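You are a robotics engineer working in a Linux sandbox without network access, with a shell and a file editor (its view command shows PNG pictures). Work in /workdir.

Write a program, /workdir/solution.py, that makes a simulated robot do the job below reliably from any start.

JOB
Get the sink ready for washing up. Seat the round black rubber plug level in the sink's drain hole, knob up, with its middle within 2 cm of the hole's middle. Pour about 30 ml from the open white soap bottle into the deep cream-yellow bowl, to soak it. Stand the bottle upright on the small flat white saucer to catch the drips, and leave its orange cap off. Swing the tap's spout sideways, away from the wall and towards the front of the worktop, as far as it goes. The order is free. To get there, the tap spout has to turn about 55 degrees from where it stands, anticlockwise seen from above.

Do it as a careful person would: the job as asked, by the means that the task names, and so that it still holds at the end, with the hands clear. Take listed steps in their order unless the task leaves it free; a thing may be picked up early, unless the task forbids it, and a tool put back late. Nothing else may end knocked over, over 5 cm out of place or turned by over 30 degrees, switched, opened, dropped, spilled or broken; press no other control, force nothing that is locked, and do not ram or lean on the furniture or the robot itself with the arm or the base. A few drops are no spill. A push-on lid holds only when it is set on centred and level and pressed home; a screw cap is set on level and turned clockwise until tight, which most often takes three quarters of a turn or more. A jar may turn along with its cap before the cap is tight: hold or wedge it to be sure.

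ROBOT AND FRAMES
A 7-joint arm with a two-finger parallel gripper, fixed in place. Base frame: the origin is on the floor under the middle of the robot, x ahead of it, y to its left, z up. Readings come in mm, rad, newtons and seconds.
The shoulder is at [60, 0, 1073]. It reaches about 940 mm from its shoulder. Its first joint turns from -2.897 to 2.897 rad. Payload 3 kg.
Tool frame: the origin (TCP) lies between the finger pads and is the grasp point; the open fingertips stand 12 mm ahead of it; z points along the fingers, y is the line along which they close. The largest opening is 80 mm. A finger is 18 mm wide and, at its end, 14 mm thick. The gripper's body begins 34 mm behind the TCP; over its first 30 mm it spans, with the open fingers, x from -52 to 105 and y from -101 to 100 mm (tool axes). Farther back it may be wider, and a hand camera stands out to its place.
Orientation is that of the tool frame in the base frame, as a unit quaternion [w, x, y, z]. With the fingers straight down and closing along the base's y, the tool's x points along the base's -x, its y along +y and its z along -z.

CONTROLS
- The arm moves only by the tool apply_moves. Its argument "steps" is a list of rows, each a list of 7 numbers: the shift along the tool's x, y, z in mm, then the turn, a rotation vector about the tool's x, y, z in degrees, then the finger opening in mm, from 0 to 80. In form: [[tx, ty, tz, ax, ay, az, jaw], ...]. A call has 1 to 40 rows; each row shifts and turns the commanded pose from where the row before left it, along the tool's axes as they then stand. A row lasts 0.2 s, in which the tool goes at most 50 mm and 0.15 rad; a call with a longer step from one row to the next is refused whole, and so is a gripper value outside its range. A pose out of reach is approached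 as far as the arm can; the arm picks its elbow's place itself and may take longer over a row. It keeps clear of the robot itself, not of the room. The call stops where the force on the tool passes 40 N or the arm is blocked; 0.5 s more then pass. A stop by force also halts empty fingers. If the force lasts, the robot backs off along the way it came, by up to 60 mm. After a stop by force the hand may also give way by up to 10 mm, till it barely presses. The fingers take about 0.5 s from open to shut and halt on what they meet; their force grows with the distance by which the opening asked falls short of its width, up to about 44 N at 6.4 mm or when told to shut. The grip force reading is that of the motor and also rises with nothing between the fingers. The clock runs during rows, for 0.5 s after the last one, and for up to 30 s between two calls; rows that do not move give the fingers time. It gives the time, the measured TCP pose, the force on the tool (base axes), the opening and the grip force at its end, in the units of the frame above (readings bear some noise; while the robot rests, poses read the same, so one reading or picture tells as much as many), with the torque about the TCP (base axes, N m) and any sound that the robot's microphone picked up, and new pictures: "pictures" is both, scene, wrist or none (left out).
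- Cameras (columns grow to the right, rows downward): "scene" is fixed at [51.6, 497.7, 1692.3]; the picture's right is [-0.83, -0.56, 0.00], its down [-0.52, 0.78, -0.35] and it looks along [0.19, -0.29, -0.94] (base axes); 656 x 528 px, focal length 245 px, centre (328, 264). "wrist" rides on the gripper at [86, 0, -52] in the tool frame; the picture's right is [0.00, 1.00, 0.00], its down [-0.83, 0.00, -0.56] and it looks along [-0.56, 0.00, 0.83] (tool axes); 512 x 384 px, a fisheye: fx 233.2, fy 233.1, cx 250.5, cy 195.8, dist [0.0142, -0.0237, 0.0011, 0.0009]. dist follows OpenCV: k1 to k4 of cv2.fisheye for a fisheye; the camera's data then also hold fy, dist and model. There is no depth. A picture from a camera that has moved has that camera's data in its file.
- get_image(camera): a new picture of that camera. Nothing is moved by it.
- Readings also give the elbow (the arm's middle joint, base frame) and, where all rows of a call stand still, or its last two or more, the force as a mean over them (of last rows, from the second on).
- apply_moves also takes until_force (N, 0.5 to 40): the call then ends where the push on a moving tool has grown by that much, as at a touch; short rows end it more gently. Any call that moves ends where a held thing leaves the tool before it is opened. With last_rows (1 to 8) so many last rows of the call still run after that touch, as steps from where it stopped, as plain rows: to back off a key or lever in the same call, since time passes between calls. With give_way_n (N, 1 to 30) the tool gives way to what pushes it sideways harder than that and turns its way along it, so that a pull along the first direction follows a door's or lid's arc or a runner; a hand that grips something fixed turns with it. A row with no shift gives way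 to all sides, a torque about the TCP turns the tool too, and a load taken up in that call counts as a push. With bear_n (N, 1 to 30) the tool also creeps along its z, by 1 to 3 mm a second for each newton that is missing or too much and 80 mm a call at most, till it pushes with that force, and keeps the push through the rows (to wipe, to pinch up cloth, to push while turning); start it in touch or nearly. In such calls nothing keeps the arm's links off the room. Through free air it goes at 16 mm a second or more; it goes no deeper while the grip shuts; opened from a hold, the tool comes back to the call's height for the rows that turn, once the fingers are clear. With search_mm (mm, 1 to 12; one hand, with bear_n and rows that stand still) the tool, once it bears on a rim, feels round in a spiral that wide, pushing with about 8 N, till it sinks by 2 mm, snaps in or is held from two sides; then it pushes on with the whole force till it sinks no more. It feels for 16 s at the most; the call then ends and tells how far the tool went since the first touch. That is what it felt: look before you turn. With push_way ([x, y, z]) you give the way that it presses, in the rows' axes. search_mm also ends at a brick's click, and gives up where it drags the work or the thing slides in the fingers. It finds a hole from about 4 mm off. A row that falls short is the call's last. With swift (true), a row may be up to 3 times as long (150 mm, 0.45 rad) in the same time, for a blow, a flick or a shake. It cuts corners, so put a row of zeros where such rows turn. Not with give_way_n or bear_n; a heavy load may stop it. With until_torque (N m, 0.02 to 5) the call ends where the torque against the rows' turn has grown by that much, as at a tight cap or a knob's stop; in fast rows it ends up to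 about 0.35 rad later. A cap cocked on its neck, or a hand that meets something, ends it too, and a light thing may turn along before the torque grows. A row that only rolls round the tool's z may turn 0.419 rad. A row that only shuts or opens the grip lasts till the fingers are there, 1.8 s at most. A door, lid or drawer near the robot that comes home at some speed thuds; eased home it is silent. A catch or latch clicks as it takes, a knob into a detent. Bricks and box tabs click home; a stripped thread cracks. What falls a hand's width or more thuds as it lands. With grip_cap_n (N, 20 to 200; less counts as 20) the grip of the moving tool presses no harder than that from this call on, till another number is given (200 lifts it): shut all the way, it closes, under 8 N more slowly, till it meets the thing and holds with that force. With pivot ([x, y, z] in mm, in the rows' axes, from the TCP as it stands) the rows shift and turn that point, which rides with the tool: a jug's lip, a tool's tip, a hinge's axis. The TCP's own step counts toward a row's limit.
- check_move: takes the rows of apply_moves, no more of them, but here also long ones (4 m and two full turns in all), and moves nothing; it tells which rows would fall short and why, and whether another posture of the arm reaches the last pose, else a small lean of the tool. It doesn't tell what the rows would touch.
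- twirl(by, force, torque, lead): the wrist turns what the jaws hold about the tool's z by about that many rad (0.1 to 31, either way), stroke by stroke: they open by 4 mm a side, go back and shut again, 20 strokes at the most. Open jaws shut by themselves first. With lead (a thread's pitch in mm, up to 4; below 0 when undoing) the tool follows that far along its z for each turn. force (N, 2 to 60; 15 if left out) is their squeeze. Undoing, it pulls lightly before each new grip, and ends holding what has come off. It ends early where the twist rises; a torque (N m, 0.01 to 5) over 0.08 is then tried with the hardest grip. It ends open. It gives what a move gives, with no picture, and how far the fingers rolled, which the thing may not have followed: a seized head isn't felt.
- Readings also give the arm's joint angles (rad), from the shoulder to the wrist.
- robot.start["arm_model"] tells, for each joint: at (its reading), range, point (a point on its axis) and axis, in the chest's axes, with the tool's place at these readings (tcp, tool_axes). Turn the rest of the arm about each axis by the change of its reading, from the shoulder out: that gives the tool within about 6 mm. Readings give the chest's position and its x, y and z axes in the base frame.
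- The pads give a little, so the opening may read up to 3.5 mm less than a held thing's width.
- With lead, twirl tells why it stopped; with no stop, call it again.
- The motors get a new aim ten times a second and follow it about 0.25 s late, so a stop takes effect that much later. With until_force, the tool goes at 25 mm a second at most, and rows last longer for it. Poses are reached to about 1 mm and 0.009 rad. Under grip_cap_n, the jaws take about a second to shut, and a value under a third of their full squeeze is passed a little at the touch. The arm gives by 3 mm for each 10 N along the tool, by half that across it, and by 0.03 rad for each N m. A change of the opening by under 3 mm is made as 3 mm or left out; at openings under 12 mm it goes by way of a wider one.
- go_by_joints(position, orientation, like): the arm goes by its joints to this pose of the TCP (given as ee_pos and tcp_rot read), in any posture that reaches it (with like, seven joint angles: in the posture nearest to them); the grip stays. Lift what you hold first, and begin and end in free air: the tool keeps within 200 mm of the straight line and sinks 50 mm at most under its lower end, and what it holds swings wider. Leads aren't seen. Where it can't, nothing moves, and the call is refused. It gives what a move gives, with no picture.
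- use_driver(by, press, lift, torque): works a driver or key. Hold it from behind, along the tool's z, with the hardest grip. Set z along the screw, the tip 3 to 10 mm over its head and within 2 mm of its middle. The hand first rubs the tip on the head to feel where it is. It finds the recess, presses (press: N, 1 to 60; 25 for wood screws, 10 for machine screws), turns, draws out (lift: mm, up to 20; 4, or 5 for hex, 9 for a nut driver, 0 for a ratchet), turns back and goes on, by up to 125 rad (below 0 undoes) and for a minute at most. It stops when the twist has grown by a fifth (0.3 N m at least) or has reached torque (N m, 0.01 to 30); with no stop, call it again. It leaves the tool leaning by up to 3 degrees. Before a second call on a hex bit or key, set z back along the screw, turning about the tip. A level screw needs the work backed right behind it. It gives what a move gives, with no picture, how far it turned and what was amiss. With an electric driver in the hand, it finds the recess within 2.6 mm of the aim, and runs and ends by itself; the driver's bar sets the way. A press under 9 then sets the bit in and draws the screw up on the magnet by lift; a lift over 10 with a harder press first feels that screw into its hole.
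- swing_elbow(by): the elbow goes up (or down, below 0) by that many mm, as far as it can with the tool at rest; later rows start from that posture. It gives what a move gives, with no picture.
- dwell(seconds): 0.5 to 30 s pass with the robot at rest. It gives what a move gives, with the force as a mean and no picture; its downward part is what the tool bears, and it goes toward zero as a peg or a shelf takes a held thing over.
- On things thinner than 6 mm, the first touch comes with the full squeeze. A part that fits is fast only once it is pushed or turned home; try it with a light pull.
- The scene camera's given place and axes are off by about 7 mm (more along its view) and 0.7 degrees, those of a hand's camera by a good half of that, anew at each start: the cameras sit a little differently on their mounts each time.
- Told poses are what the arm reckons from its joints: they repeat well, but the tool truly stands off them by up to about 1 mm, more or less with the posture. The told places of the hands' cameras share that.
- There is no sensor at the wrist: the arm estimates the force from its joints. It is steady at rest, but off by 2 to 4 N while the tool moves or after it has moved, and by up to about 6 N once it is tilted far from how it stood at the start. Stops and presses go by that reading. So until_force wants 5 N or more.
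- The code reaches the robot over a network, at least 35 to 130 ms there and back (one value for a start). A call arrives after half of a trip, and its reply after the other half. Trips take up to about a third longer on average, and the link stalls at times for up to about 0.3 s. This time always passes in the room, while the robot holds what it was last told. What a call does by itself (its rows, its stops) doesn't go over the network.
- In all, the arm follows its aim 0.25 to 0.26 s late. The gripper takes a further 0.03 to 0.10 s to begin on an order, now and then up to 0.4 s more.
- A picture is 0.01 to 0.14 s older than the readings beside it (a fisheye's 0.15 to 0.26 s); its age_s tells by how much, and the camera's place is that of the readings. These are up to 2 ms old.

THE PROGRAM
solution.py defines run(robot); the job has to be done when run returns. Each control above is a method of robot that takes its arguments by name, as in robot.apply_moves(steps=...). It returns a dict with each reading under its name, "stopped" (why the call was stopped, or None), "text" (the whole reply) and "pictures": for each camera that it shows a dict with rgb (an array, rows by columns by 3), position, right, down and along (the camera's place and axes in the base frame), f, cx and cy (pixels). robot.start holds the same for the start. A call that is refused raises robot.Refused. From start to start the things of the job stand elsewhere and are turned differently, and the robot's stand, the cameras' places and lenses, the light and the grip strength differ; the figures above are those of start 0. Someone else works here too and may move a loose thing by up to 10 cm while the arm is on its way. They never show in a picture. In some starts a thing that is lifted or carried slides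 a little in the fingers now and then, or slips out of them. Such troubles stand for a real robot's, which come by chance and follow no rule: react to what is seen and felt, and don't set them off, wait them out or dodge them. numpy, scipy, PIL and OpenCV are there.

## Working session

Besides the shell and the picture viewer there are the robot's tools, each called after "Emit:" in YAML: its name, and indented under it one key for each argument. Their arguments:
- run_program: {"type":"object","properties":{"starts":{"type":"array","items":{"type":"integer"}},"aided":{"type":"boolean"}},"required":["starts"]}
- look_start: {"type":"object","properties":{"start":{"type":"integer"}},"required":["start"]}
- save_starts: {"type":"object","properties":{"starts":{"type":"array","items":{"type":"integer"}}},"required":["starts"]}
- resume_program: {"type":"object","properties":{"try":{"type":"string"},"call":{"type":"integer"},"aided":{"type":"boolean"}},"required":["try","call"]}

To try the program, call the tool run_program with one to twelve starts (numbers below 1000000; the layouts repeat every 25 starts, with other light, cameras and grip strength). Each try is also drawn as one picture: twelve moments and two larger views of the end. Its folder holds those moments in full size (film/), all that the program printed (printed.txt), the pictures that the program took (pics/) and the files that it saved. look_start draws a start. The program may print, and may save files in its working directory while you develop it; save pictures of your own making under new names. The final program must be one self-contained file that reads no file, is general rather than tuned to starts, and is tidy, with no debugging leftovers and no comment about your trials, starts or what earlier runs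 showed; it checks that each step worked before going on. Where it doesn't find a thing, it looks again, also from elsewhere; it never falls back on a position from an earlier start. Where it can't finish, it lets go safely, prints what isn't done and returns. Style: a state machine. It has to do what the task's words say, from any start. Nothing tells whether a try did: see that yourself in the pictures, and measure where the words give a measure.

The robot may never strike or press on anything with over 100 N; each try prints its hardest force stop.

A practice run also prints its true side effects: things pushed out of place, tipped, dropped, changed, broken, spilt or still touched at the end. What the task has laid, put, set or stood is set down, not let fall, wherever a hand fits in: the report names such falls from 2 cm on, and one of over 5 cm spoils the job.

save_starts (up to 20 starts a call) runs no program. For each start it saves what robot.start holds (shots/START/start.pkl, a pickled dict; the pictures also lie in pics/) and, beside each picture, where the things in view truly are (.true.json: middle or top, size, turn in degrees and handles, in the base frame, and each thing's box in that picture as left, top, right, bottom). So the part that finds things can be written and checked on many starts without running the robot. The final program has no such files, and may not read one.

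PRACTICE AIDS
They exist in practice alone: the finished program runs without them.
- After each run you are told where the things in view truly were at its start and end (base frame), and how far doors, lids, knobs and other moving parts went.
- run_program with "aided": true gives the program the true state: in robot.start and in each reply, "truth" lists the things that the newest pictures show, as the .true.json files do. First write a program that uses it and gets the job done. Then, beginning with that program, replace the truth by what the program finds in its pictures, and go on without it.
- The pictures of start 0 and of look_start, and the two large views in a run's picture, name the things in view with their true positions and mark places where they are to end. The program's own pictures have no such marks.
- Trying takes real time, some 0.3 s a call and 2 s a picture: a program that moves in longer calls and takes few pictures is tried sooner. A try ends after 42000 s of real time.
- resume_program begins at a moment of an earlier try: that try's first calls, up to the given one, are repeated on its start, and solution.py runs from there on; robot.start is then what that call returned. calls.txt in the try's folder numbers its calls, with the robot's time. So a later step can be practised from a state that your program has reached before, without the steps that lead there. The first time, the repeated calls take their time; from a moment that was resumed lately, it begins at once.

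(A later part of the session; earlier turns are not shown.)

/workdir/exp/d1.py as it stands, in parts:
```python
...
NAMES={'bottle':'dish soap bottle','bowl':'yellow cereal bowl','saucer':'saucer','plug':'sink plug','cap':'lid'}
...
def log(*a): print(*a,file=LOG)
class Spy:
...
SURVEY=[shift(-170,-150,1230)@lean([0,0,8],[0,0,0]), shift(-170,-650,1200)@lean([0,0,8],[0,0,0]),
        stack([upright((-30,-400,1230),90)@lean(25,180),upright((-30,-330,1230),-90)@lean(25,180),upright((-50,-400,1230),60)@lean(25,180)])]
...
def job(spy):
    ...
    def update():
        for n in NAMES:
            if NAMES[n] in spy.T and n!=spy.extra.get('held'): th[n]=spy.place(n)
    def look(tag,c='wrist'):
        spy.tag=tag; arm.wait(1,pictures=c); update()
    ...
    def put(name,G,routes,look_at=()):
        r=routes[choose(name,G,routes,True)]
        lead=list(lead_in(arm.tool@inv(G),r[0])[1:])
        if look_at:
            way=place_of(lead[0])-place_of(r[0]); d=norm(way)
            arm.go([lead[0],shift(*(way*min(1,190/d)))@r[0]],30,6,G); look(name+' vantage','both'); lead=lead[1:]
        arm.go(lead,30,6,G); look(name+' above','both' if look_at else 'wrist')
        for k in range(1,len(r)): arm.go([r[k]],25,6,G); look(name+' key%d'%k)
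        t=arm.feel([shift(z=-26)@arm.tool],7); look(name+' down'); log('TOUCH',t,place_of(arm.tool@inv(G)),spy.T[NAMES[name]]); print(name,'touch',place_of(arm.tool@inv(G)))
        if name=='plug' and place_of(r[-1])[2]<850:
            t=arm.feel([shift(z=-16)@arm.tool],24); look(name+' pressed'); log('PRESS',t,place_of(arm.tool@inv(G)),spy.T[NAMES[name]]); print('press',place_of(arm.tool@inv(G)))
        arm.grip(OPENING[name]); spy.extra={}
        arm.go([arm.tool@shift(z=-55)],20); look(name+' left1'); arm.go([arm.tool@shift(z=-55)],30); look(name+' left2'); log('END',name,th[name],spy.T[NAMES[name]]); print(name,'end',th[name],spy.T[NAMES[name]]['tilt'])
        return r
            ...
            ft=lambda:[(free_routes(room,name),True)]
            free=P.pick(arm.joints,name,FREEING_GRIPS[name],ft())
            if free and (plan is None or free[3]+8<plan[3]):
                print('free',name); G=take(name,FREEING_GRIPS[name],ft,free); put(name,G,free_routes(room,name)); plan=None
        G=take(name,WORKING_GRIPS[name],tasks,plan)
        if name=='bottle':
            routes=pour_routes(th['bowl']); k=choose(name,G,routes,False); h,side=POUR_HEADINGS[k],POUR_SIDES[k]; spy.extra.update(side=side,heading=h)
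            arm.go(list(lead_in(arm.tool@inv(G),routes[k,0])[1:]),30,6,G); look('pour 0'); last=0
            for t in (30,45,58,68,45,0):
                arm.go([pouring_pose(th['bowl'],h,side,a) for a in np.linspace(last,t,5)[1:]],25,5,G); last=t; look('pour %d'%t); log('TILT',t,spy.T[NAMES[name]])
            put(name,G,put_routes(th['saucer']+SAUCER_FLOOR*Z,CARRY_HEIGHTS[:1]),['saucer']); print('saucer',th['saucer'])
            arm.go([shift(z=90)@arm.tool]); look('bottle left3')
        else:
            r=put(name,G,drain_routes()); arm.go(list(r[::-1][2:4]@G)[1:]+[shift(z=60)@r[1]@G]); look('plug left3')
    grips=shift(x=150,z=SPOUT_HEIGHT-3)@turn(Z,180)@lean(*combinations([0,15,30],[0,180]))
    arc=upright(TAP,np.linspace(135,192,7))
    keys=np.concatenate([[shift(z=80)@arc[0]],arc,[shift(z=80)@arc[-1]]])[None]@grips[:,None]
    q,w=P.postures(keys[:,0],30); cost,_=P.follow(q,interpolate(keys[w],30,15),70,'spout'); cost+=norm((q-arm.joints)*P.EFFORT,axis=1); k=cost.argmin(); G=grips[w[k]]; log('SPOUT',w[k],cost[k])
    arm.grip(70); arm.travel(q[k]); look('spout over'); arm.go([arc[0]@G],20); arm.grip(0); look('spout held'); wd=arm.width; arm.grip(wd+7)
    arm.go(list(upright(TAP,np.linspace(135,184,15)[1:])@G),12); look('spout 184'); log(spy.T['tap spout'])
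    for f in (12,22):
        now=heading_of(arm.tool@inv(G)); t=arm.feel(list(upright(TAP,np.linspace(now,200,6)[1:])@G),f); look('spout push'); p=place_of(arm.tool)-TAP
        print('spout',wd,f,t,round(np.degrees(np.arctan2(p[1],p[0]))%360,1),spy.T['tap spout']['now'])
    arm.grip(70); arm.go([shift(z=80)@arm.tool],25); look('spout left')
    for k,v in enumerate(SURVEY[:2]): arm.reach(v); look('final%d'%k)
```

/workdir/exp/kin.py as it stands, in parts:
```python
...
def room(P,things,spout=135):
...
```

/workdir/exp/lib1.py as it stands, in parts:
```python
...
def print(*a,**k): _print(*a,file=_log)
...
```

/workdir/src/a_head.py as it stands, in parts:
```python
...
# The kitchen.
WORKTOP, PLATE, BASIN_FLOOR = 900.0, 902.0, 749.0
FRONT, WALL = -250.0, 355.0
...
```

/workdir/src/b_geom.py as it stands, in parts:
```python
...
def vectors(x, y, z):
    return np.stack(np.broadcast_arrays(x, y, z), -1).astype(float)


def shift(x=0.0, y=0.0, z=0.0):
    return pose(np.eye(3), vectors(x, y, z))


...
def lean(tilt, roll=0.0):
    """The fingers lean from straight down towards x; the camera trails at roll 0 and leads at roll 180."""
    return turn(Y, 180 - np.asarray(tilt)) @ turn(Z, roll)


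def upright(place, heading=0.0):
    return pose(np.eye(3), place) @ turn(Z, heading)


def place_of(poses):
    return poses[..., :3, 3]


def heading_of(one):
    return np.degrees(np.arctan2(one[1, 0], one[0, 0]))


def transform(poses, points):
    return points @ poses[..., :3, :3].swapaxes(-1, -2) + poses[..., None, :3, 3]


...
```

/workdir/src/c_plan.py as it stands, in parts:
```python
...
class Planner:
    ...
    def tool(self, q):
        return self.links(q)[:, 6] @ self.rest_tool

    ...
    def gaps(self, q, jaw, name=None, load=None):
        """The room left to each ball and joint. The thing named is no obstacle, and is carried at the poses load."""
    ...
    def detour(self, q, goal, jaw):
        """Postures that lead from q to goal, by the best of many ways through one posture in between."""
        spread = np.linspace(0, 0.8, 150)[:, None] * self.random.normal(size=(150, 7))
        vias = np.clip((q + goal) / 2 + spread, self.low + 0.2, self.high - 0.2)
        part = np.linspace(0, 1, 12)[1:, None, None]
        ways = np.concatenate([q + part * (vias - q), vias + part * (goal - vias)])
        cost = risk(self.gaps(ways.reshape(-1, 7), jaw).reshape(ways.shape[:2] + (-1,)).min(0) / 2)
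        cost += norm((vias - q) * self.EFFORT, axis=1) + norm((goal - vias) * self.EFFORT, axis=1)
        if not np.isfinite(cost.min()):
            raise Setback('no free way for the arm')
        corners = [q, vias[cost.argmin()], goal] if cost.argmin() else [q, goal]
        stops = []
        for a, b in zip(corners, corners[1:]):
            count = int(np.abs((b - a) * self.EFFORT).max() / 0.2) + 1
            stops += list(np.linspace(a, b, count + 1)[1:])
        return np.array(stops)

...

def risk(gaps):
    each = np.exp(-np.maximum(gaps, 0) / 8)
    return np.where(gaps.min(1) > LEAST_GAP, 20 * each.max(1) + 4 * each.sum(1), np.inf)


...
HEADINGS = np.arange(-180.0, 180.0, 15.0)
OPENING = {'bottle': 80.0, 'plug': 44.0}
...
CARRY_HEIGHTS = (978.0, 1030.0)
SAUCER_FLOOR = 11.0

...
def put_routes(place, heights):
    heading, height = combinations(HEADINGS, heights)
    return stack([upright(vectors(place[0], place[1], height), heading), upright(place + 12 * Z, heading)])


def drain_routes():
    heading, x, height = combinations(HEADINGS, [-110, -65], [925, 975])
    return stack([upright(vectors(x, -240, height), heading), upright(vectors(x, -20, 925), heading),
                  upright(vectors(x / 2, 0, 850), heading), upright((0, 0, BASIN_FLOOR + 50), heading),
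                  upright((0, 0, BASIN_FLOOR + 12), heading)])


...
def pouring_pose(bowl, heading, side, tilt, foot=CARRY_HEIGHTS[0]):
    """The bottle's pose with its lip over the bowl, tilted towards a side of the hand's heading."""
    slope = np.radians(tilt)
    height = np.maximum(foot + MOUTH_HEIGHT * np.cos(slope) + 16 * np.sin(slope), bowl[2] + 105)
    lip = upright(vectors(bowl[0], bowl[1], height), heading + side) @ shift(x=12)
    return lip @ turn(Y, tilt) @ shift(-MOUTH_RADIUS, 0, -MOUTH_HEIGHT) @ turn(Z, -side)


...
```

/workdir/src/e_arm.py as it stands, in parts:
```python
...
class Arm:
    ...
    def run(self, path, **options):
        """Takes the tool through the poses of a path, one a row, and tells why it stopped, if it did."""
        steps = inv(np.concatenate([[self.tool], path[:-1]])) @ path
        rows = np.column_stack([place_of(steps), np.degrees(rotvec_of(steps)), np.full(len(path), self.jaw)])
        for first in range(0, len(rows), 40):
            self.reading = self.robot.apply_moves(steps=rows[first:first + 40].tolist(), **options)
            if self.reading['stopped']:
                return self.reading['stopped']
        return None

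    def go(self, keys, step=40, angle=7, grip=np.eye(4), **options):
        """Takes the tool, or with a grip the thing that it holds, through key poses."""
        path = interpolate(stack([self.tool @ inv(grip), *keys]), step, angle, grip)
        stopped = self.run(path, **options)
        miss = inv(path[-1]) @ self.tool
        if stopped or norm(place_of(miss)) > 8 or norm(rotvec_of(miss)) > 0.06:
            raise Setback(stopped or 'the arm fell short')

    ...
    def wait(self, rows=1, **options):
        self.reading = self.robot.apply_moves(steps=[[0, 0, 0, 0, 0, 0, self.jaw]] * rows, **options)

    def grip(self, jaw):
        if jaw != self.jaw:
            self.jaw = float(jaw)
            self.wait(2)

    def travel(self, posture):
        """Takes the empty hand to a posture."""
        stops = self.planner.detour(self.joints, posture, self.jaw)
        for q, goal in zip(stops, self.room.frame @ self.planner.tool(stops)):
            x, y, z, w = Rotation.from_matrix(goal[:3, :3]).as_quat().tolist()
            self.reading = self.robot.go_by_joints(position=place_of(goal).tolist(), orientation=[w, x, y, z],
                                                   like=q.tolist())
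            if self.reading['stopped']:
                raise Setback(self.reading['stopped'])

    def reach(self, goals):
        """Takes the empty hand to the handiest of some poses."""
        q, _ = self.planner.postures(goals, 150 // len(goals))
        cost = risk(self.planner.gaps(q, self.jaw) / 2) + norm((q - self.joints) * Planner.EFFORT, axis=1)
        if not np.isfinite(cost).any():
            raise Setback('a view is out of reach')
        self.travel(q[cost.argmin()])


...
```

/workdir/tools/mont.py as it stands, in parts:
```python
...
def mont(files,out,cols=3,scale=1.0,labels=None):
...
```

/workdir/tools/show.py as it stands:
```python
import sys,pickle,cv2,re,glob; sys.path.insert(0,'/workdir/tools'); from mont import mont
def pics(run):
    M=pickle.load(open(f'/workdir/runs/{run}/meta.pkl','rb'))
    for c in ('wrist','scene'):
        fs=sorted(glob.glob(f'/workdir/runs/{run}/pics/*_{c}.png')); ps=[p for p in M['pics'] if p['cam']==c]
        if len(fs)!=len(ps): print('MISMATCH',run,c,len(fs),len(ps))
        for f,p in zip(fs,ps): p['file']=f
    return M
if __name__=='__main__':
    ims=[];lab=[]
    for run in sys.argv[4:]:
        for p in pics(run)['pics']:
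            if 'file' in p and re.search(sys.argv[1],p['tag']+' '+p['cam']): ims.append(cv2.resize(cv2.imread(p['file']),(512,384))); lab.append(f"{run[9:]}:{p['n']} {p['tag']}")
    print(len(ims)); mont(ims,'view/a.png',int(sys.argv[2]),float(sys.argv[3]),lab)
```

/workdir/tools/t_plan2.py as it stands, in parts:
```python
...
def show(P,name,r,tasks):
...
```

View /workdir/view/a.png

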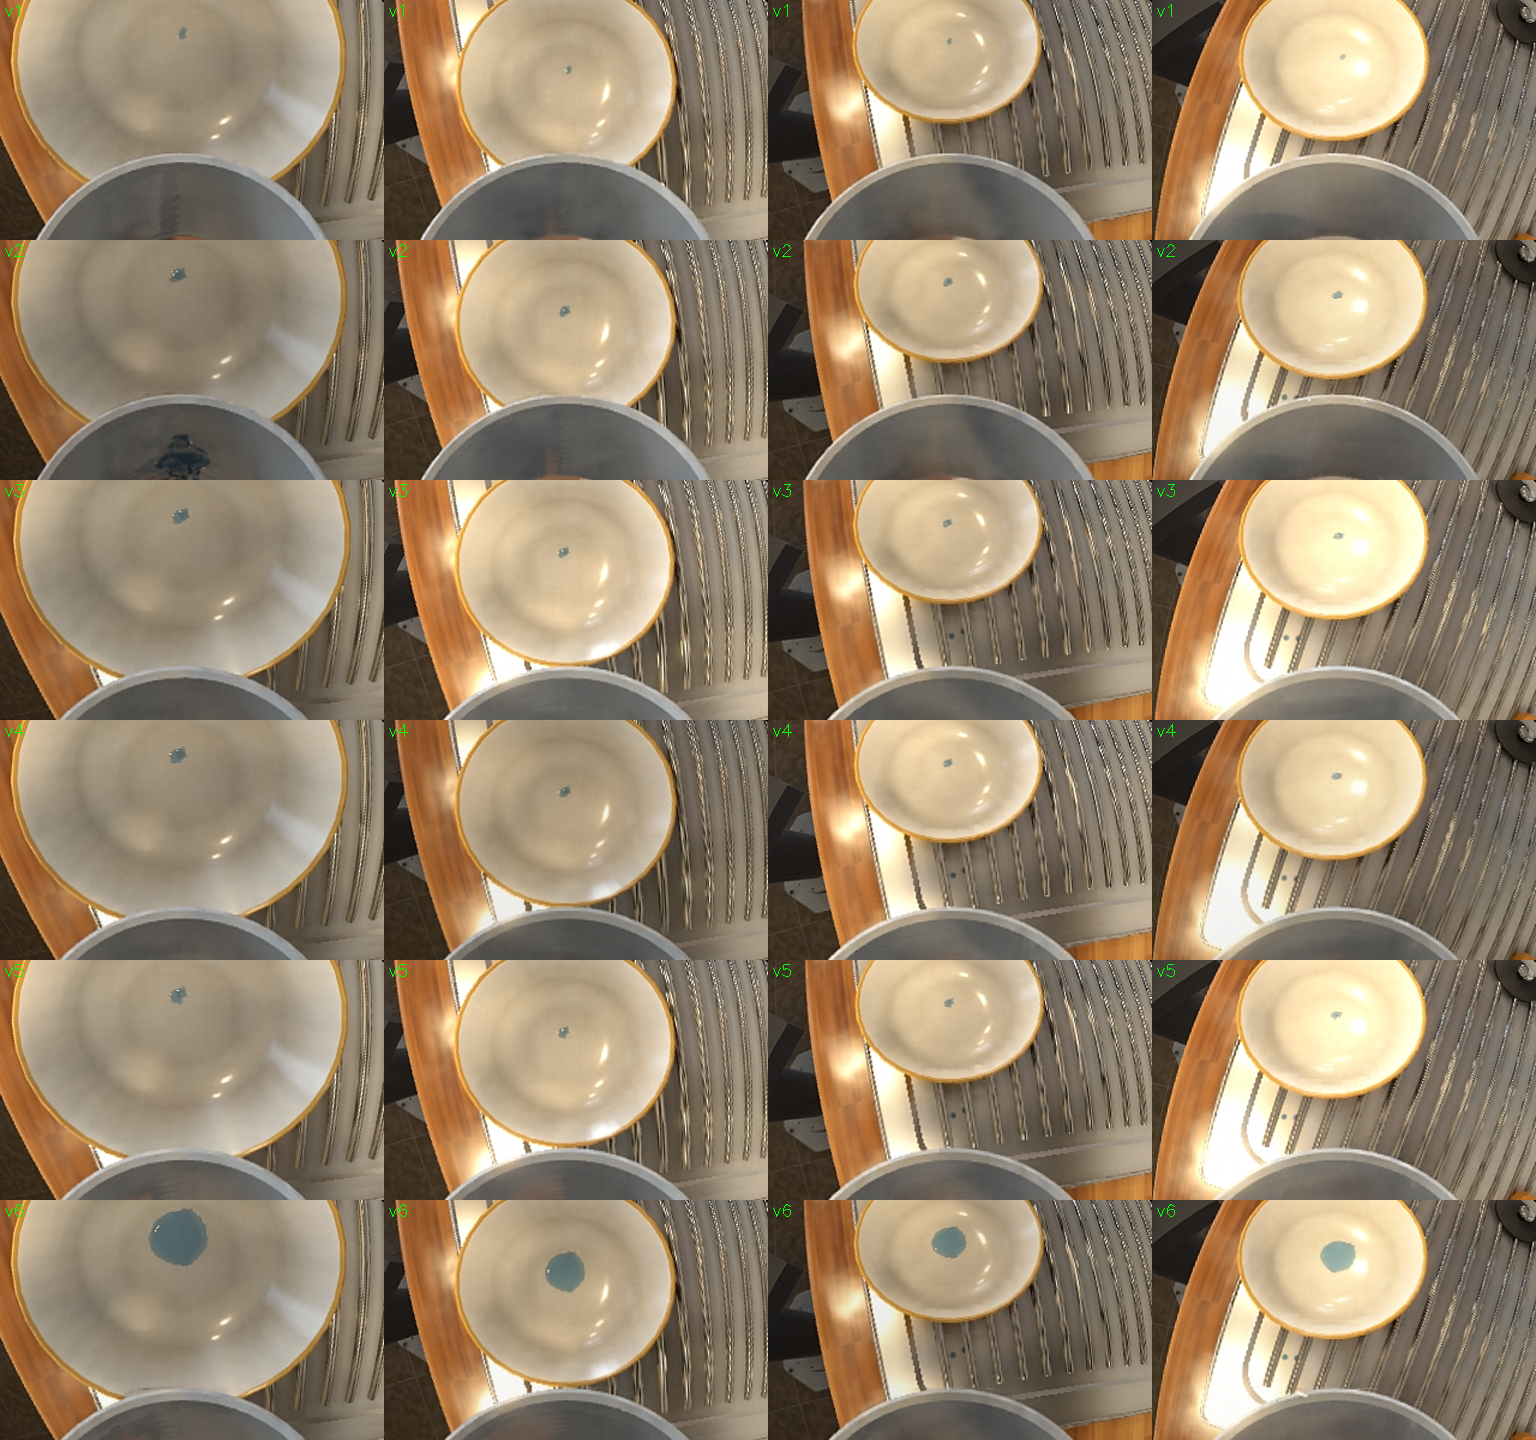

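```bash
cd /workdir && python - <<'EOF'
import re
s=open('src/c_plan.py').read()
old=s[s.index("        cost = risk(self.gaps(ways.reshape(-1, 7), jaw)"):s.index("        if not np.isfinite(cost.min()):")]
new='''        gaps = self.gaps(ways.reshape(-1, 7), jaw)
        cost = risk(gaps, 25).reshape(ways.shape[:2]).mean(0) + risk(gaps).reshape(ways.shape[:2]).max(0)
        cost += norm((vias - q) * self.EFFORT, axis=1) + norm((goal - vias) * self.EFFORT, axis=1)
'''
s=s.replace(old,new)
s=s.replace('''def risk(gaps):
    each = np.exp(-np.maximum(gaps, 0) / 8)''','''def risk(gaps, reach=8):
    each = np.exp(-np.maximum(gaps, 0) / reach)''')
s=s.replace("SAUCER_FLOOR = 11.0","SAUCER_FLOOR = 8.0")
s=s.replace("upright((0, 0, BASIN_FLOOR + 50), heading),\n                  upright((0, 0, BASIN_FLOOR + 12), heading)])","upright((0, 0, PLUG_SEAT + 45), heading),\n                  upright((0, 0, PLUG_SEAT + 12), heading)])")
open('src/c_plan.py','w').write(s)
s=open('src/a_head.py').read()
s=s.replace("WORKTOP, PLATE, BASIN_FLOOR = 900.0, 902.0, 749.0","WORKTOP, PLATE, BASIN_FLOOR, PLUG_SEAT = 900.0, 902.0, 749.0, 763.0")
open('src/a_head.py','w').write(s)
s=open('src/e_arm.py').read()
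old=s[s.index("            self.reading = self.robot.go_by_joints("):s.index("            if self.reading['stopped']:\n                raise")]
new='''            try:
                self.reading = self.robot.go_by_joints(position=place_of(goal).tolist(), orientation=[w, x, y, z],
                                                       like=q.tolist())
            except self.robot.Refused:
                self.go(self.planner.tool(np.linspace(self.joints, q, 6)[1:]))
'''
s=s.replace(old,new)
s=s.replace("risk(self.planner.gaps(q, self.jaw) / 2)","risk(self.planner.gaps(q, self.jaw), 16)")
open('src/e_arm.py','w').write(s)

s=open('exp/d1.py').read()
old=s[s.index("            for t in (30,45,58,68,45,0):"):s.index("            put(name,G,put_routes(th['saucer']")]
new='''            def tip(t,rows=1,tag=None):
                nonlocal last
                arm.go([pouring_pose(th['bowl'],h,side,a) for a in np.linspace(last,t,2+int(abs(t-last)/8))[1:]],25,4,G); last=t
                spy.tag=tag or 'pour %.1f'%t; spy.extra['tilt']=t; arm.wait(rows,pictures='wrist'); update()
                r,tg=pool(arm.reading['pictures']['wrist']); log('TILT',t,spy.T[NAMES[name]]['tilt'],'pool',round(r,1),'tongue',tg); return r,tg
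            def pool(p):
                g=np.arange(-55,55.1,1.); xx,yy=np.meshgrid(g,g); pts=transform(room.frame,(th['bowl']+vectors(xx,yy,9)).reshape(-1,3))
                d=pts-p['position']; x,y,z=(d@p[k] for k in('right','down','along')); rr=np.hypot(x,y); t=np.arctan2(rr,z); k=p['dist']; td=t*(1+t*t*(k[0]+t*t*(k[1]+t*t*(k[2]+t*t*k[3]))))
                u=(p['cx']+p['f']*td*x/rr).reshape(xx.shape).astype('f4'); v=(p['cy']+p['fy']*td*y/rr).reshape(xx.shape).astype('f4')
                im=p['rgb'].astype('f4'); bl=(im[...,1]+im[...,2]-2*im[...,0])/(im.sum(2)+30)
                b=cv2.remap(bl,u,v,cv2.INTER_LINEAR)>0.10; b&=np.hypot(xx,yy)<52
                return np.sqrt(b.sum()/np.pi),int((bl[70:200,110:400]>0.17).sum())
            tip(30); r,base=tip(48); t=48
            while t<96:
                t+=3 if t<66 else 1.5; r,tg=tip(t)
                if r>3: break
            for dt in (0,.5,1,1.5,2,2.5,3,3.5):
                for rows in (5,10): r,tg=tip(t+dt,rows)
            for i in range(3): tip(t+3.5,12)
            for a in (t,t-3,t-6,t-12,62,50): tip(a,3,'back %.1f'%a)
            tip(25); tip(0)
'''
s=s.replace(old,new)
s=s.replace("log('PRESS'","log('PRESS'")
old=s[s.index("        if name=='plug' and place_of(r[-1])[2]<850:"):s.index("        arm.grip(OPENING[name]); spy.extra={}")]
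s=s.replace(old,'')
s=s.replace("now=heading_of(arm.tool@inv(G));","now=heading_of(arm.tool@inv(G))%360;").replace("for f in (12,22):","for f in (12,):")
s=s.replace("    arm.grip(70); arm.go([shift(z=80)@arm.tool],25); look('spout left')","    room.spout=190.; arm.grip(70); arm.go([shift(z=80)@arm.tool],25); look('spout left')")
s=s.replace("    for k,v in enumerate(SURVEY[:2]): arm.reach(v); look('final%d'%k)","""    for k,v in enumerate(SURVEY[:2]): arm.reach(v); look('final%d'%k)
    for k,(tl,z) in enumerate([(34,1190),(0,1150)]):
        arm.reach(upright(vectors(*th['bowl'][:2],z),HEADINGS[::3])@lean(tl,0)@shift(x=-87 if tl else 20)); look('pool%d'%k)""")
open('exp/d2.py','w').write(s)
EOF
cat > tools/build.sh <<'EOF'
#!/bin/sh
cd /workdir; for f in "$@"; do cat $f; done > solution.py; python -m py_compile solution.py
EOF
chmod +x tools/build.sh; tools/build.sh src/a_head.py src/b_geom.py src/c_plan.py src/e_arm.py exp/d2.py; grep -n "def detour" -A22 src/c_plan.py
```

```text
149:    def detour(self, q, goal, jaw):
150-        """Postures that lead from q to goal, by the best of many ways through one posture in between."""
151-        spread = np.linspace(0, 0.8, 150)[:, None] * self.random.normal(size=(150, 7))
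152-        vias = np.clip((q + goal) / 2 + spread, self.low + 0.2, self.high - 0.2)
153-        part = np.linspace(0, 1, 12)[1:, None, None]
154-        ways = np.concatenate([q + part * (vias - q), vias + part * (goal - vias)])
155-        gaps = self.gaps(ways.reshape(-1, 7), jaw)
156-        cost = risk(gaps, 25).reshape(ways.shape[:2]).mean(0) + risk(gaps).reshape(ways.shape[:2]).max(0)
157-        cost += norm((vias - q) * self.EFFORT, axis=1) + norm((goal - vias) * self.EFFORT, axis=1)
158-        if not np.isfinite(cost.min()):
159-            raise Setback('no free way for the arm')
160-        corners = [q, vias[cost.argmin()], goal] if cost.argmin() else [q, goal]
161-        stops = []
162-        for a, b in zip(corners, corners[1:]):
163-            count = int(np.abs((b - a) * self.EFFORT).max() / 0.2) + 1
164-            stops += list(np.linspace(a, b, count + 1)[1:])
165-        return np.array(stops)
166-
167-    def carry(self, q, grips, name, routes, release):
168-        """Costs [posture, route] of taking a held thing along routes, and the postures at their first keys."""
169-        shape = len(q), len(routes)
170-        q, grips = np.repeat(q, shape[1], 0), np.repeat(grips, shape[1], 0)
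171-        routes = np.tile(routes, (shape[0], 1, 1, 1))
```

Emit:
run_program:
  starts: [0,4,6,11,13,20]
  aided: true

```text
start 0: the program ran to its end; ended at 4 s after 2 calls; force stops 0; side effects: none; picture: runs/013_start0/film.png
truly, at the start (base frame, mm): sink plug middle [419.0, 446.0, 915.0], turned -13.0 degrees; kitchen sink bowl top [223.0, 608.0, 749.0], turned -135.0 degrees; dish soap bottle middle [551.0, 311.0, 996.0], turned 132.0 degrees; yellow cereal bowl middle [442.0, 234.0, 932.0], turned -136.0 degrees; saucer middle [722.0, 33.0, 912.0], turned -152.0 degrees; tap spout middle [395.0, 608.0, 1085.0], turned to 20.0 degrees (shut -10.0, open 75.0)
truly, at the end (base frame, mm): sink plug middle [419.0, 446.0, 915.0], turned -13.0 degrees; kitchen sink bowl top [223.0, 608.0, 749.0], turned -135.0 degrees; dish soap bottle middle [551.0, 311.0, 996.0], turned 132.0 degrees; yellow cereal bowl middle [442.0, 234.0, 932.0], turned -136.0 degrees; saucer middle [722.0, 33.0, 912.0], turned -152.0 degrees; tap spout middle [395.0, 608.0, 1085.0], turned to 20.0 degrees (shut -10.0, open 75.0)
truly, parts that move: tap spout turns from -10 (shut) to 75 (open) degrees: 20 at the start, 20 to 20 on the way, 20 at the end
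ion.py", line 493, in reach
    self.travel(q[cost.argmin()])
    ~~~~~~~~~~~^^^^^^^^^^^^^^^^^^
  File "solution.py", line 483, in travel
    self.go(self.planner.tool(np.linspace(self.joints, q, 6)[1:]))
    ~~~~~~~^^^^^^^^^^^^^^^^^^^^^^^^^^^^^^^^^^^^^^^^^^^^^^^^^^^^^^^
  File "solution.py", line 460, in go
    raise Setback(stopped or 'the arm fell short')
<run_path>.Setback: the arm fell short

start 4: the program ran to its end; ended at 307 s after 223 calls; force stops 0; side effects: none; picture: runs/013_start4/film.png
truly, at the start (base frame, mm): sink plug middle [477.0, 312.0, 915.0], turned 142.0 degrees; kitchen sink bowl top [223.0, 537.0, 749.0], turned -135.0 degrees; dish soap bottle middle [515.0, 461.0, 996.0], turned 164.0 degrees; yellow cereal bowl middle [523.0, 122.0, 932.0], turned -176.0 degrees; saucer middle [797.0, -26.0, 912.0], turned -132.0 degrees; tap spout middle [395.0, 537.0, 1085.0], turned to 20.0 degrees (shut -10.0, open 75.0)
truly, at the end (base frame, mm): sink plug middle [223.0, 537.0, 777.0], turned 7.0 degrees; kitchen sink bowl top [223.0, 537.0, 749.0], turned -135.0 degrees; dish soap bottle middle [799.0, -29.0, 1002.0], turned 136.0 degrees; yellow cereal bowl middle [523.0, 122.0, 932.0], turned -176.0 degrees; saucer middle [797.0, -26.0, 912.0], turned -132.0 degrees; tap spout middle [427.0, 474.0, 1085.0], turned to 75.0 degrees (shut -10.0, open 75.0); lid middle [679.0, 283.0, 910.0], turned -135.0 degrees; kitchen tap lever middle [465.0, 466.0, 1000.0], turned to -0.0 degrees (shut 0.0, open 28.0)
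truly, parts that move: tap spout turns from -10 (shut) to 75 (open) degrees: 20 at the start, 20 to 75 on the way, 75 at the end; kitchen tap lever turns from 0 (shut) to 28 (open) degrees: -0 at the start, -0 to -0 on the way, -0 at the end; dishwasher program dial turns from 0 (shut) to 240 (open) degrees: 0 at the start, 0 to 0 on the way, 0 at the end; kettle lid turns from 0 (shut) to 80 (open) degrees: -0 at the start, -0 to -0 on the way, -0 at the end; kettle switch turns from 0 (shut) to 14 (open) degrees: 0 at the start, 0 to 0 on the way, 0 at the end
free bottle
bottle touch [  38.4 -444.2  907.2]
bottle end [  38.2 -442.6  902. ] 0
bottle touch [   6.9 -804.5  908.5]
bottle end [   7.1 -807.5  908. ] 0
saucer [   7.8 -804.   900. ]
plug touch [  0.3   0.2 763.1]
plug end [  0.  -0. 763.] 0
spout 22.0 12 True 191.2 75.0

start 6: the program ran to its end; ended at 275 s after 204 calls; force stops 0; side effects: none; picture: runs/013_start6/film.png
truly, at the start (base frame, mm): sink plug middle [606.0, 42.0, 915.0], turned -22.0 degrees; kitchen sink bowl top [588.0, 372.0, 749.0], turned -180.0 degrees; dish soap bottle middle [729.0, 47.0, 996.0], turned 129.0 degrees; yellow cereal bowl middle [598.0, -116.0, 932.0], turned -57.0 degrees; saucer middle [577.0, -538.0, 912.0], turned -71.0 degrees; tap spout middle [709.0, 251.0, 1085.0], turned to 20.0 degrees (shut -10.0, open 75.0)
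truly, at the end (base frame, mm): sink plug middle [588.0, 372.0, 777.0], turned 24.0 degrees; kitchen sink bowl top [588.0, 372.0, 749.0], turned -180.0 degrees; dish soap bottle middle [577.0, -537.0, 1002.0], turned 61.0 degrees; yellow cereal bowl middle [598.0, -116.0, 932.0], turned -57.0 degrees; saucer middle [577.0, -538.0, 912.0], turned -71.0 degrees; tap spout middle [687.0, 183.0, 1085.0], turned to 75.0 degrees (shut -10.0, open 75.0); lid middle [730.0, -130.0, 910.0], turned -180.0 degrees; kitchen tap lever middle [708.0, 150.0, 1000.0], turned to -0.0 degrees (shut 0.0, open 28.0); kettle lid middle [828.0, -468.0, 1126.0], turned to -0.0 degrees (shut 0.0, open 80.0)
truly, parts that move: tap spout turns from -10 (shut) to 75 (open) degrees: 20 at the start, 20 to 75 on the way, 75 at the end; kitchen tap lever turns from 0 (shut) to 28 (open) degrees: -0 at the start, -0 to -0 on the way, -0 at the end; dishwasher program dial turns from 0 (shut) to 240 (open) degrees: 0 at the start, 0 to 0 on the way, 0 at the end; kettle lid turns from 0 (shut) to 80 (open) degrees: -0 at the start, -0 to -0 on the way, -0 at the end; kettle switch turns from 0 (shut) to 14 (open) degrees: 0 at the start, 0 to 0 on the way, 0 at the end
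bottle touch [ -10.9 -909.3  908.6]
bottle end [ -11. -909.  908.] 0
saucer [ -11. -910.  900.]
plug touch [ -0.   -0.  762.9]
plug end [  0.   0. 763.] 0
spout 22.3 12 True 191.2 75.0

start 11: the program ran to its end; ended at 257 s after 193 calls; force stops 0; side effects: none; picture: runs/013_start11/film.png
truly, at the start (base frame, mm): sink plug middle [429.0, 313.0, 915.0], turned -64.0 degrees; kitchen sink bowl top [365.0, 608.0, 749.0], turned -135.0 degrees; dish soap bottle middle [715.0, 326.0, 996.0], turned -25.0 degrees; yellow cereal bowl middle [552.0, 231.0, 932.0], turned -41.0 degrees; saucer middle [897.0, -130.0, 912.0], turned -177.0 degrees; tap spout middle [536.0, 608.0, 1085.0], turned to 20.0 degrees (shut -10.0, open 75.0)
truly, at the end (base frame, mm): sink plug middle [364.0, 608.0, 777.0], turned -34.0 degrees; kitchen sink bowl top [365.0, 608.0, 749.0], turned -135.0 degrees; yellow cereal bowl middle [552.0, 231.0, 932.0], turned -41.0 degrees; tap spout middle [569.0, 545.0, 1085.0], turned to 75.0 degrees (shut -10.0, open 75.0); kitchen tap lever middle [607.0, 537.0, 1000.0], turned to -0.0 degrees (shut 0.0, open 28.0); lid middle [820.0, 354.0, 910.0], turned -135.0 degrees
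truly, parts that move: tap spout turns from -10 (shut) to 75 (open) degrees: 20 at the start, 20 to 75 on the way, 75 at the end; kitchen tap lever turns from 0 (shut) to 28 (open) degrees: -0 at the start, -0 to -0 on the way, -0 at the end; dishwasher program dial turns from 0 (shut) to 240 (open) degrees: 0 at the start, 0 to 0 on the way, 0 at the end; kettle switch turns from 0 (shut) to 14 (open) degrees: 0 at the start, 0 to 0 on the way, 0 at the end; kettle lid turns from 0 (shut) to 80 (open) degrees: -0 at the start, -0 to -0 on the way, -0 at the end; hob minus key slides from 0 (shut) to 2 (open) mm: -0 at the start, -0 to -0 on the way, -0 at the end; hob plus key slides from 0 (shut) to 2 (open) mm: -0 at the start, -0 to -0 on the way, -0 at the end; hob power key slides from 0 (shut) to 2 (open) mm: -0 at the start, -0 to -0 on the way, -0 at the end
bottle touch [-145.7 -898.4  909.3]
bottle end [-145.7 -896.6  908. ] 0
saucer [-145.7 -898.   900. ]
plug touch [ -0.1   0.5 762.7]
plug end [ -0.7   0.7 763. ] 0
spout 21.6 12 True 191.4 75.0

start 13: the program ran to its end; ended at 229 s after 170 calls; force stops 0; side effects: none; picture: runs/013_start13/film.png
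truly, at the start (base frame, mm): sink plug middle [619.0, 413.0, 915.0], turned 170.0 degrees; kitchen sink bowl top [294.0, 608.0, 749.0], turned -135.0 degrees; dish soap bottle middle [494.0, 461.0, 996.0], turned -128.0 degrees; yellow cereal bowl middle [549.0, 269.0, 932.0], turned 43.0 degrees; saucer middle [650.0, 32.0, 912.0], turned -33.0 degrees; tap spout middle [465.0, 608.0, 1085.0], turned to 20.0 degrees (shut -10.0, open 75.0)
truly, at the end (base frame, mm): sink plug middle [294.0, 608.0, 777.0], turned 65.0 degrees; kitchen sink bowl top [294.0, 608.0, 749.0], turned -135.0 degrees; dish soap bottle middle [654.0, 28.0, 1002.0], turned 165.0 degrees; yellow cereal bowl middle [549.0, 269.0, 932.0], turned 43.0 degrees; saucer middle [650.0, 32.0, 912.0], turned -33.0 degrees; tap spout middle [465.0, 608.0, 1085.0], turned to 20.0 degrees (shut -10.0, open 75.0)
truly, parts that move: tap spout turns from -10 (shut) to 75 (open) degrees: 20 at the start, 20 to 20 on the way, 20 at the end; kitchen tap lever turns from 0 (shut) to 28 (open) degrees: -0 at the start, -0 to -0 on the way, -0 at the end; dishwasher program dial turns from 0 (shut) to 240 (open) degrees: 0 at the start, 0 to 0 on the way, 0 at the end; kettle lid turns from 0 (shut) to 80 (open) degrees: -0 at the start, -0 to -0 on the way, -0 at the end; kettle switch turns from 0 (shut) to 14 (open) degrees: 0 at the start, 0 to 0 on the way, 0 at the end
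bottle touch [-154.9 -659.9  908.7]
bottle end [-155.6 -664.7  908. ] 0
saucer [-155.6 -659.   900. ]
plug touch [  0.2  -0.2 762.6]
plug end [  0.   0. 763.] 0
rm.grip(0); look('spout held'); wd=arm.width; arm.grip(wd+7)
                  ~~~~~~~~~~^^^^^^
  File "solution.py", line 483, in travel
    self.go(self.planner.tool(np.linspace(self.joints, q, 6)[1:]))
    ~~~~~~~^^^^^^^^^^^^^^^^^^^^^^^^^^^^^^^^^^^^^^^^^^^^^^^^^^^^^^^
  File "solution.py", line 460, in go
    raise Setback(stopped or 'the arm fell short')
<run_path>.Setback: the arm fell short

start 20: the program ran to its end; ended at 257 s after 199 calls; force stops 0; side effects: none; picture: runs/013_start20/film.png
truly, at the start (base frame, mm): sink plug middle [429.0, 494.0, 915.0], turned -126.0 degrees; kitchen sink bowl top [294.0, 679.0, 749.0], turned -135.0 degrees; dish soap bottle middle [602.0, 626.0, 996.0], turned 163.0 degrees; yellow cereal bowl middle [631.0, 351.0, 932.0], turned 55.0 degrees; saucer middle [803.0, 134.0, 912.0], turned -37.0 degrees; tap spout middle [465.0, 678.0, 1085.0], turned to 20.0 degrees (shut -10.0, open 75.0)
truly, at the end (base frame, mm): sink plug middle [293.0, 679.0, 776.0], turned -149.0 degrees; kitchen sink bowl top [294.0, 679.0, 749.0], turned -135.0 degrees; dish soap bottle middle [803.0, 135.0, 1002.0], turned -168.0 degrees; yellow cereal bowl middle [631.0, 351.0, 932.0], turned 55.0 degrees; saucer middle [803.0, 134.0, 912.0], turned -37.0 degrees; tap spout middle [465.0, 678.0, 1085.0], turned to 20.0 degrees (shut -10.0, open 75.0)
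truly, parts that move: tap spout turns from -10 (shut) to 75 (open) degrees: 20 at the start, 20 to 20 on the way, 20 at the end; kitchen tap lever turns from 0 (shut) to 28 (open) degrees: -0 at the start, -0 to -0 on the way, -0 at the end; kettle lid turns from 0 (shut) to 80 (open) degrees: -0 at the start, -0 to -0 on the way, -0 at the end; kettle switch turns from 0 (shut) to 14 (open) degrees: 0 at the start, 0 to 0 on the way, 0 at the end
free bottle
bottle touch [  -9.  -324.8  903.7]
bottle end [  -7.8 -323.1  902. ] 0
bottle touch [ -25.  -744.5  908.1]
bottle end [ -24.7 -744.6  908. ] 0
saucer [ -25.5 -745.3  900. ]
plug touch [ -0.1   0.4 763.2]
plug end [ -0.7   0.7 763. ] 0
rm.grip(0); look('spout held'); wd=arm.width; arm.grip(wd+7)
                  ~~~~~~~~~~^^^^^^
  File "solution.py", line 483, in travel
    self.go(self.planner.tool(np.linspace(self.joints, q, 6)[1:]))
    ~~~~~~~^^^^^^^^^^^^^^^^^^^^^^^^^^^^^^^^^^^^^^^^^^^^^^^^^^^^^^^
  File "solution.py", line 460, in go
    raise Setback(stopped or 'the arm fell short')
<run_path>.Setback: the arm fell short
```

```bash
cd /workdir; for s in 0 13 20; do echo == $s; grep -B4 -m1 Traceback runs/013_start$s/log.txt | cut -c1-230; grep -m2 -A1 "Refused" runs/013_start$s/log.txt | cut -c1-300; done; tail -5 runs/013_start0/calls.txt | cut -c1-400; grep TILT runs/013_start6/log.txt | tr '\n' ';'
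```

```text
== 0
0 start start t 0.0 p [-235.7   14.8 1352.4] z [   0.    0. -100.] F [0. 0. 0.] w 79.9 0.0 q [ 62. -15.  24.  92.   6. 102.  86.] 
1 start apply15 t 3.9 p [-302.2   68.  1367.5] z [  6.3   4.1 -99.7] F [ 1.8 -0.5  1. ] w 79.9 0.1 q [161. -23. -41.  91. -18. 102. 107.] 
Traceback (most recent call last):
Refused: it found no way there; nothing moved

== 13
SPOUT 4 0.5774069773949826
167 plug left3 apply2 t 222.8 p [ -65.8  -19.4 1008.7] z [ 12.5 -12.3 -98.5] F [ 0.3  0.6 -0.8] w 70.2 0.0 q [ 42.  10.  31. 118. -19.  52.  84.] 
168 plug left3 go_by0 t 225.2 p [-320.   206.3 1091.7] z [ 41.9  -9.1 -90.3] F [ 0.1  0.9 -0.2] w 70.2 0.1 q [ 54.  -7.  56. 123. -23.  57.  67.] 
169 plug left3 apply10 t 229.1 p [-384.4  229.1 1097. ] z [ 48.1  -7.1 -87.4] F [ 0.2 -0.4 -1.5] w 70.2 0.1 q [149.  -5. -28. 122. -35.  64.  71.] 
Traceback (most recent call last):
Refused: it found no way there; nothing moved

== 20
SPOUT 4 0.6664738447728912
196 plug left3 apply2 t 250.8 p [ -65.4  -19.7 1008.6] z [ 12.7 -12.7 -98.4] F [ 1.6 -0.3 -2.1] w 70.2 0.1 q [ 51.  22.  26. 102. -23.  58.  88.] 
197 plug left3 go_by0 t 252.6 p [-293.2  154.5 1150.3] z [ 41.8 -11.8 -90.1] F [ 2.2 -1.3 -1.7] w 70.2 0.1 q [ 64.   1.  41. 109. -28.  66.  71.] 
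198 plug left3 apply10 t 257.4 p [-512.8  182.3 1237.7] z [ 65.1   2.3 -75.9] F [ 1.  -1.3 -1.6] w 70.2 0.0 q [ 48.  50. 120. 110. -80. 119.  82.] 
Traceback (most recent call last):
Refused: it found no way there; nothing moved

1 3.9 s apply_moves
TILT 30 29 pool 0.0 tongue 0;TILT 48 48 pool 0.0 tongue 0;TILT 51 51 pool 0.0 tongue 0;TILT 54 54 pool 0.0 tongue 0;TILT 57 56 pool 0.0 tongue 0;TILT 60 59 pool 0.0 tongue 0;TILT 63 63 pool 0.0 tongue 0;TILT 66 65 pool 0.0 tongue 0;TILT 67.5 67 pool 0.0 tongue 0;TILT 69.0 68 pool 0.0 tongue 0;TILT 70.5 70 pool 0.0 tongue 0;TILT 72.0 72 pool 0.0 tongue 0;TILT 73.5 73 pool 0.0 tongue 0;TILT 75.0 74 pool 0.0 tongue 0;TILT 76.5 76 pool 0.0 tongue 0;TILT 78.0 78 pool 0.0 tongue 0;TILT 79.5 79 pool 0.0 tongue 445;TILT 81.0 80 pool 0.0 tongue 1014;TILT 82.5 82 pool 0.0 tongue 3154;TILT 84.0 83 pool 0.0 tongue 8103;TILT 85.5 85 pool 19.0 tongue 12323;TILT 85.5 85 pool 19.8 tongue 11318;TILT 85.5 85 pool 19.8 tongue 11312;TILT 86.0 86 pool 31.1 tongue 12772;TILT 86.0 86 pool 31.1 tongue 12788;TILT 86.5 86 pool 31.2 tongue 12757;TILT 86.5 86 pool 37.9 tongue 14536;TILT 87.0 86 pool 9.2 tongue 11802;TILT 87.0 86 pool 40.1 tongue 13236;TILT 87.5 87 pool 41.1 tongue 14176;TILT 87.5 87 pool 41.3 tongue 14548;TILT 88.0 87 pool 15.5 tongue 11972;TILT 88.0 87 pool 18.3 tongue 11394;TILT 88.5 88 pool 45.0 tongue 14194;TILT 88.5 88 pool 20.8 tongue 11810;TILT 89.0 88 pool 44.9 tongue 13407;TILT 89.0 89 pool 44.9 tongue 13973;TILT 89.0 88 pool 26.5 tongue 10963;TILT 89.0 88 pool 26.5 tongue 10070;TILT 89.0 89 pool 29.9 tongue 11249;TILT 85.5 85 pool 30.3 tongue 4532;TILT 82.5 82 pool 29.5 tongue 1062;TILT 79.5 79 pool 27.7 tongue 159;TILT 73.5 73 pool 25.9 tongue 0;TILT 62 61 pool 22.9 tongue 0;TILT 50 50 pool 5.3 tongue 0;TILT 25 24 pool 0.0 tongue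 0;TILT 0 0 pool 0.0 tongue 0;
```

```bash
cd /workdir && python tools/show.py '^(pour (6[6-9]|[789])|back|pool).*wrist' 7 0.55 013_start6
```

```text
41
```

View /workdir/view/a.png

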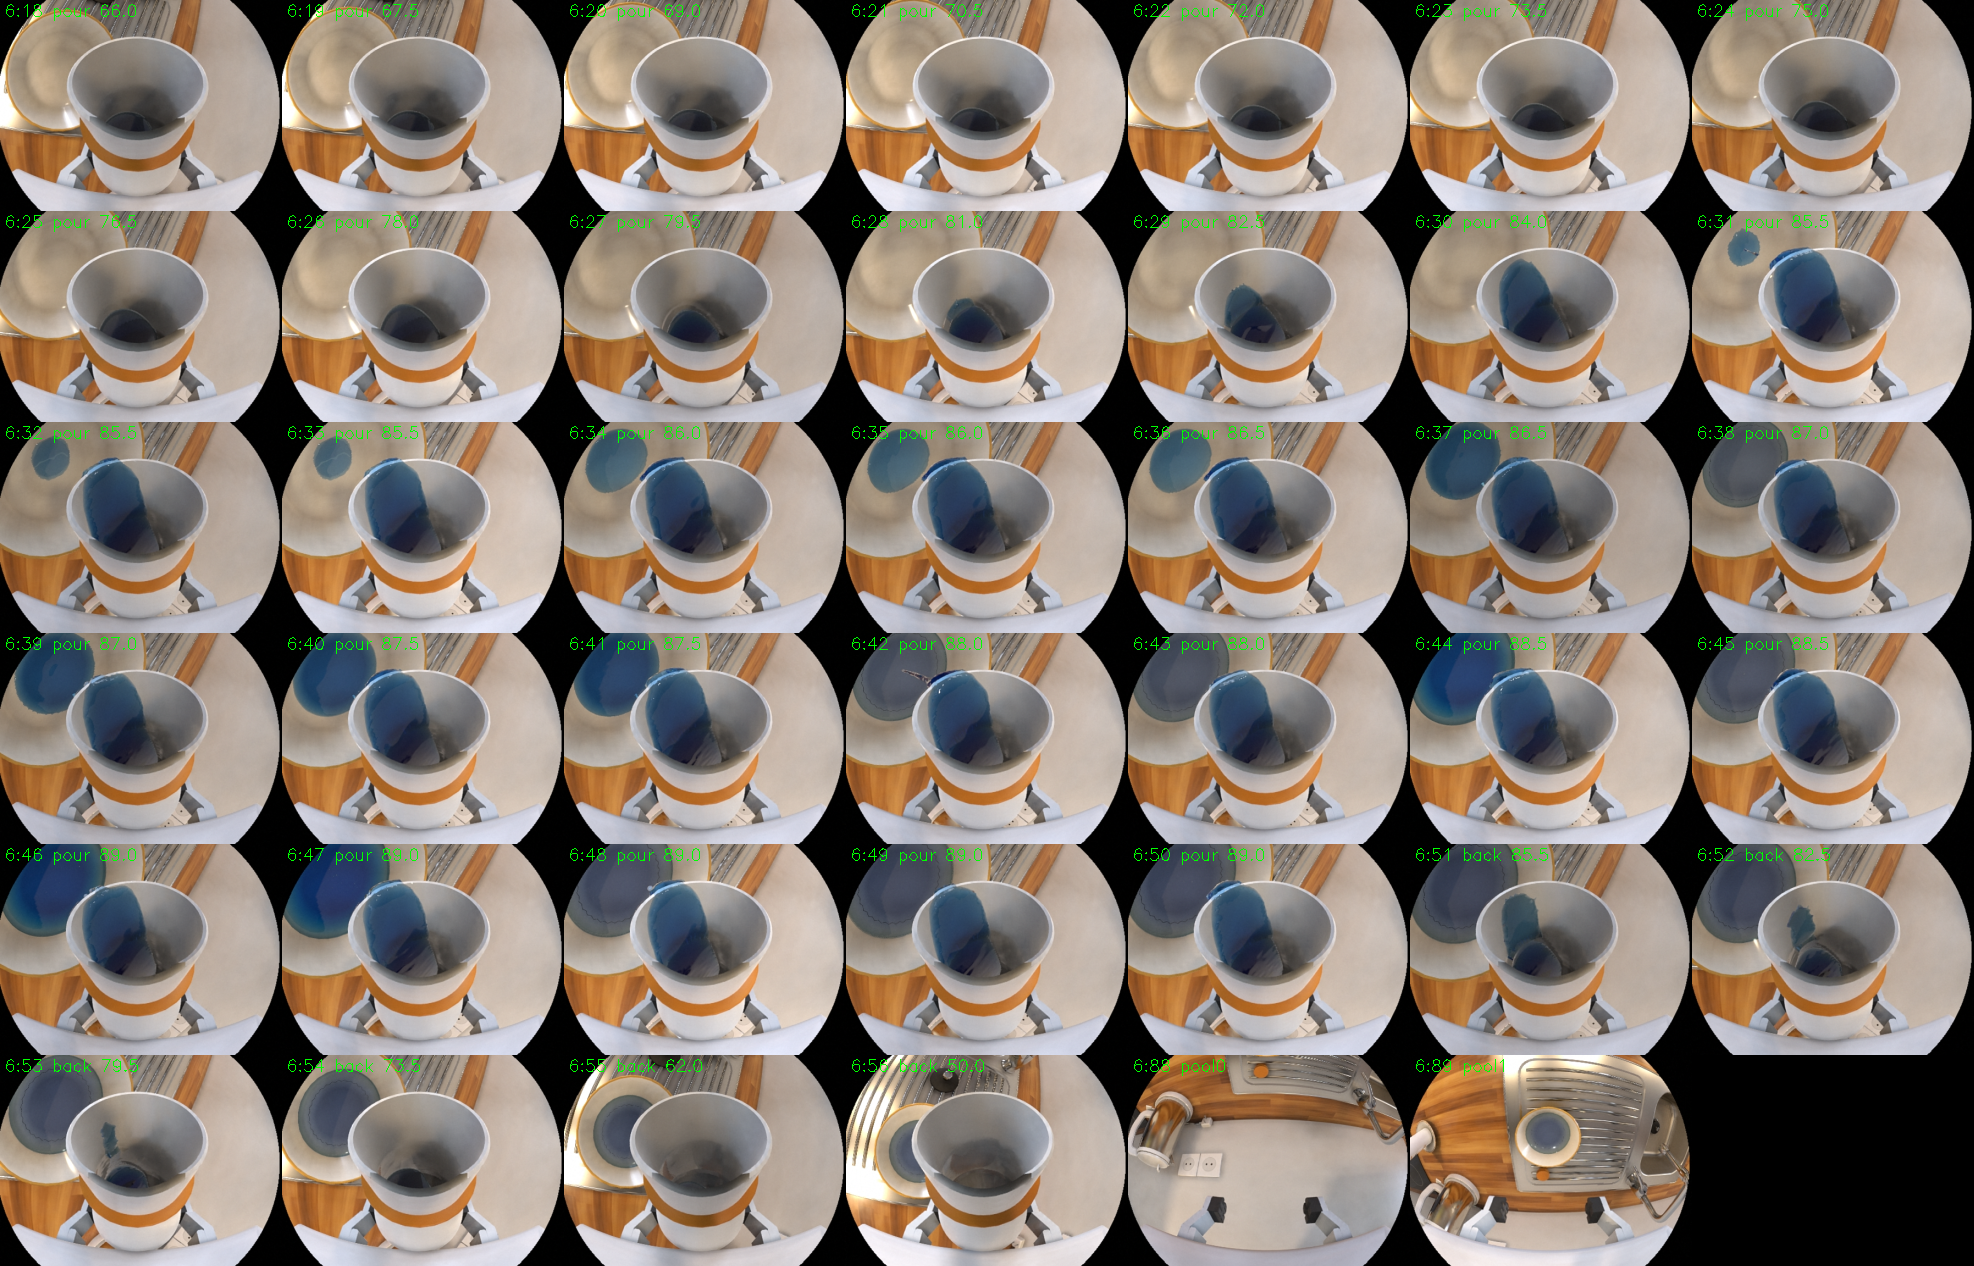

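```bash
cd /workdir && ls runs/013_start13/film runs/013_start0/film | tr '\n' ' '
python - <<'EOF'
import cv2,glob,sys
sys.path.insert(0,'tools'); from mont import mont
f=sorted(glob.glob('runs/013_start13/film/*'))[-3:]+sorted(glob.glob('runs/013_start0/film/*'))[-3:]
print([cv2.imread(x).shape for x in f])
mont([cv2.resize(cv2.imread(x),(640,480)) for x in f],'view/a.png',3,1.0,[x[9:] for x in f])
EOF
```

```text
runs/013_start0/film: 00_0s.png 01_0s.png 02_0s.png 03_0s.png 04_0s.png 05_0s.png 06_4s.png 07_4s.png 08_4s.png 09_4s.png 10_4s.png 11_4s.png  runs/013_start13/film: 00_0s.png 01_18s.png 02_46s.png 03_63s.png 04_79s.png 05_96s.png 06_114s.png 07_135s.png 08_159s.png 09_175s.png 10_205s.png 11_229s.png [(400, 640, 3), (400, 640, 3), (400, 640, 3), (400, 640, 3), (400, 640, 3), (400, 640, 3)]
```

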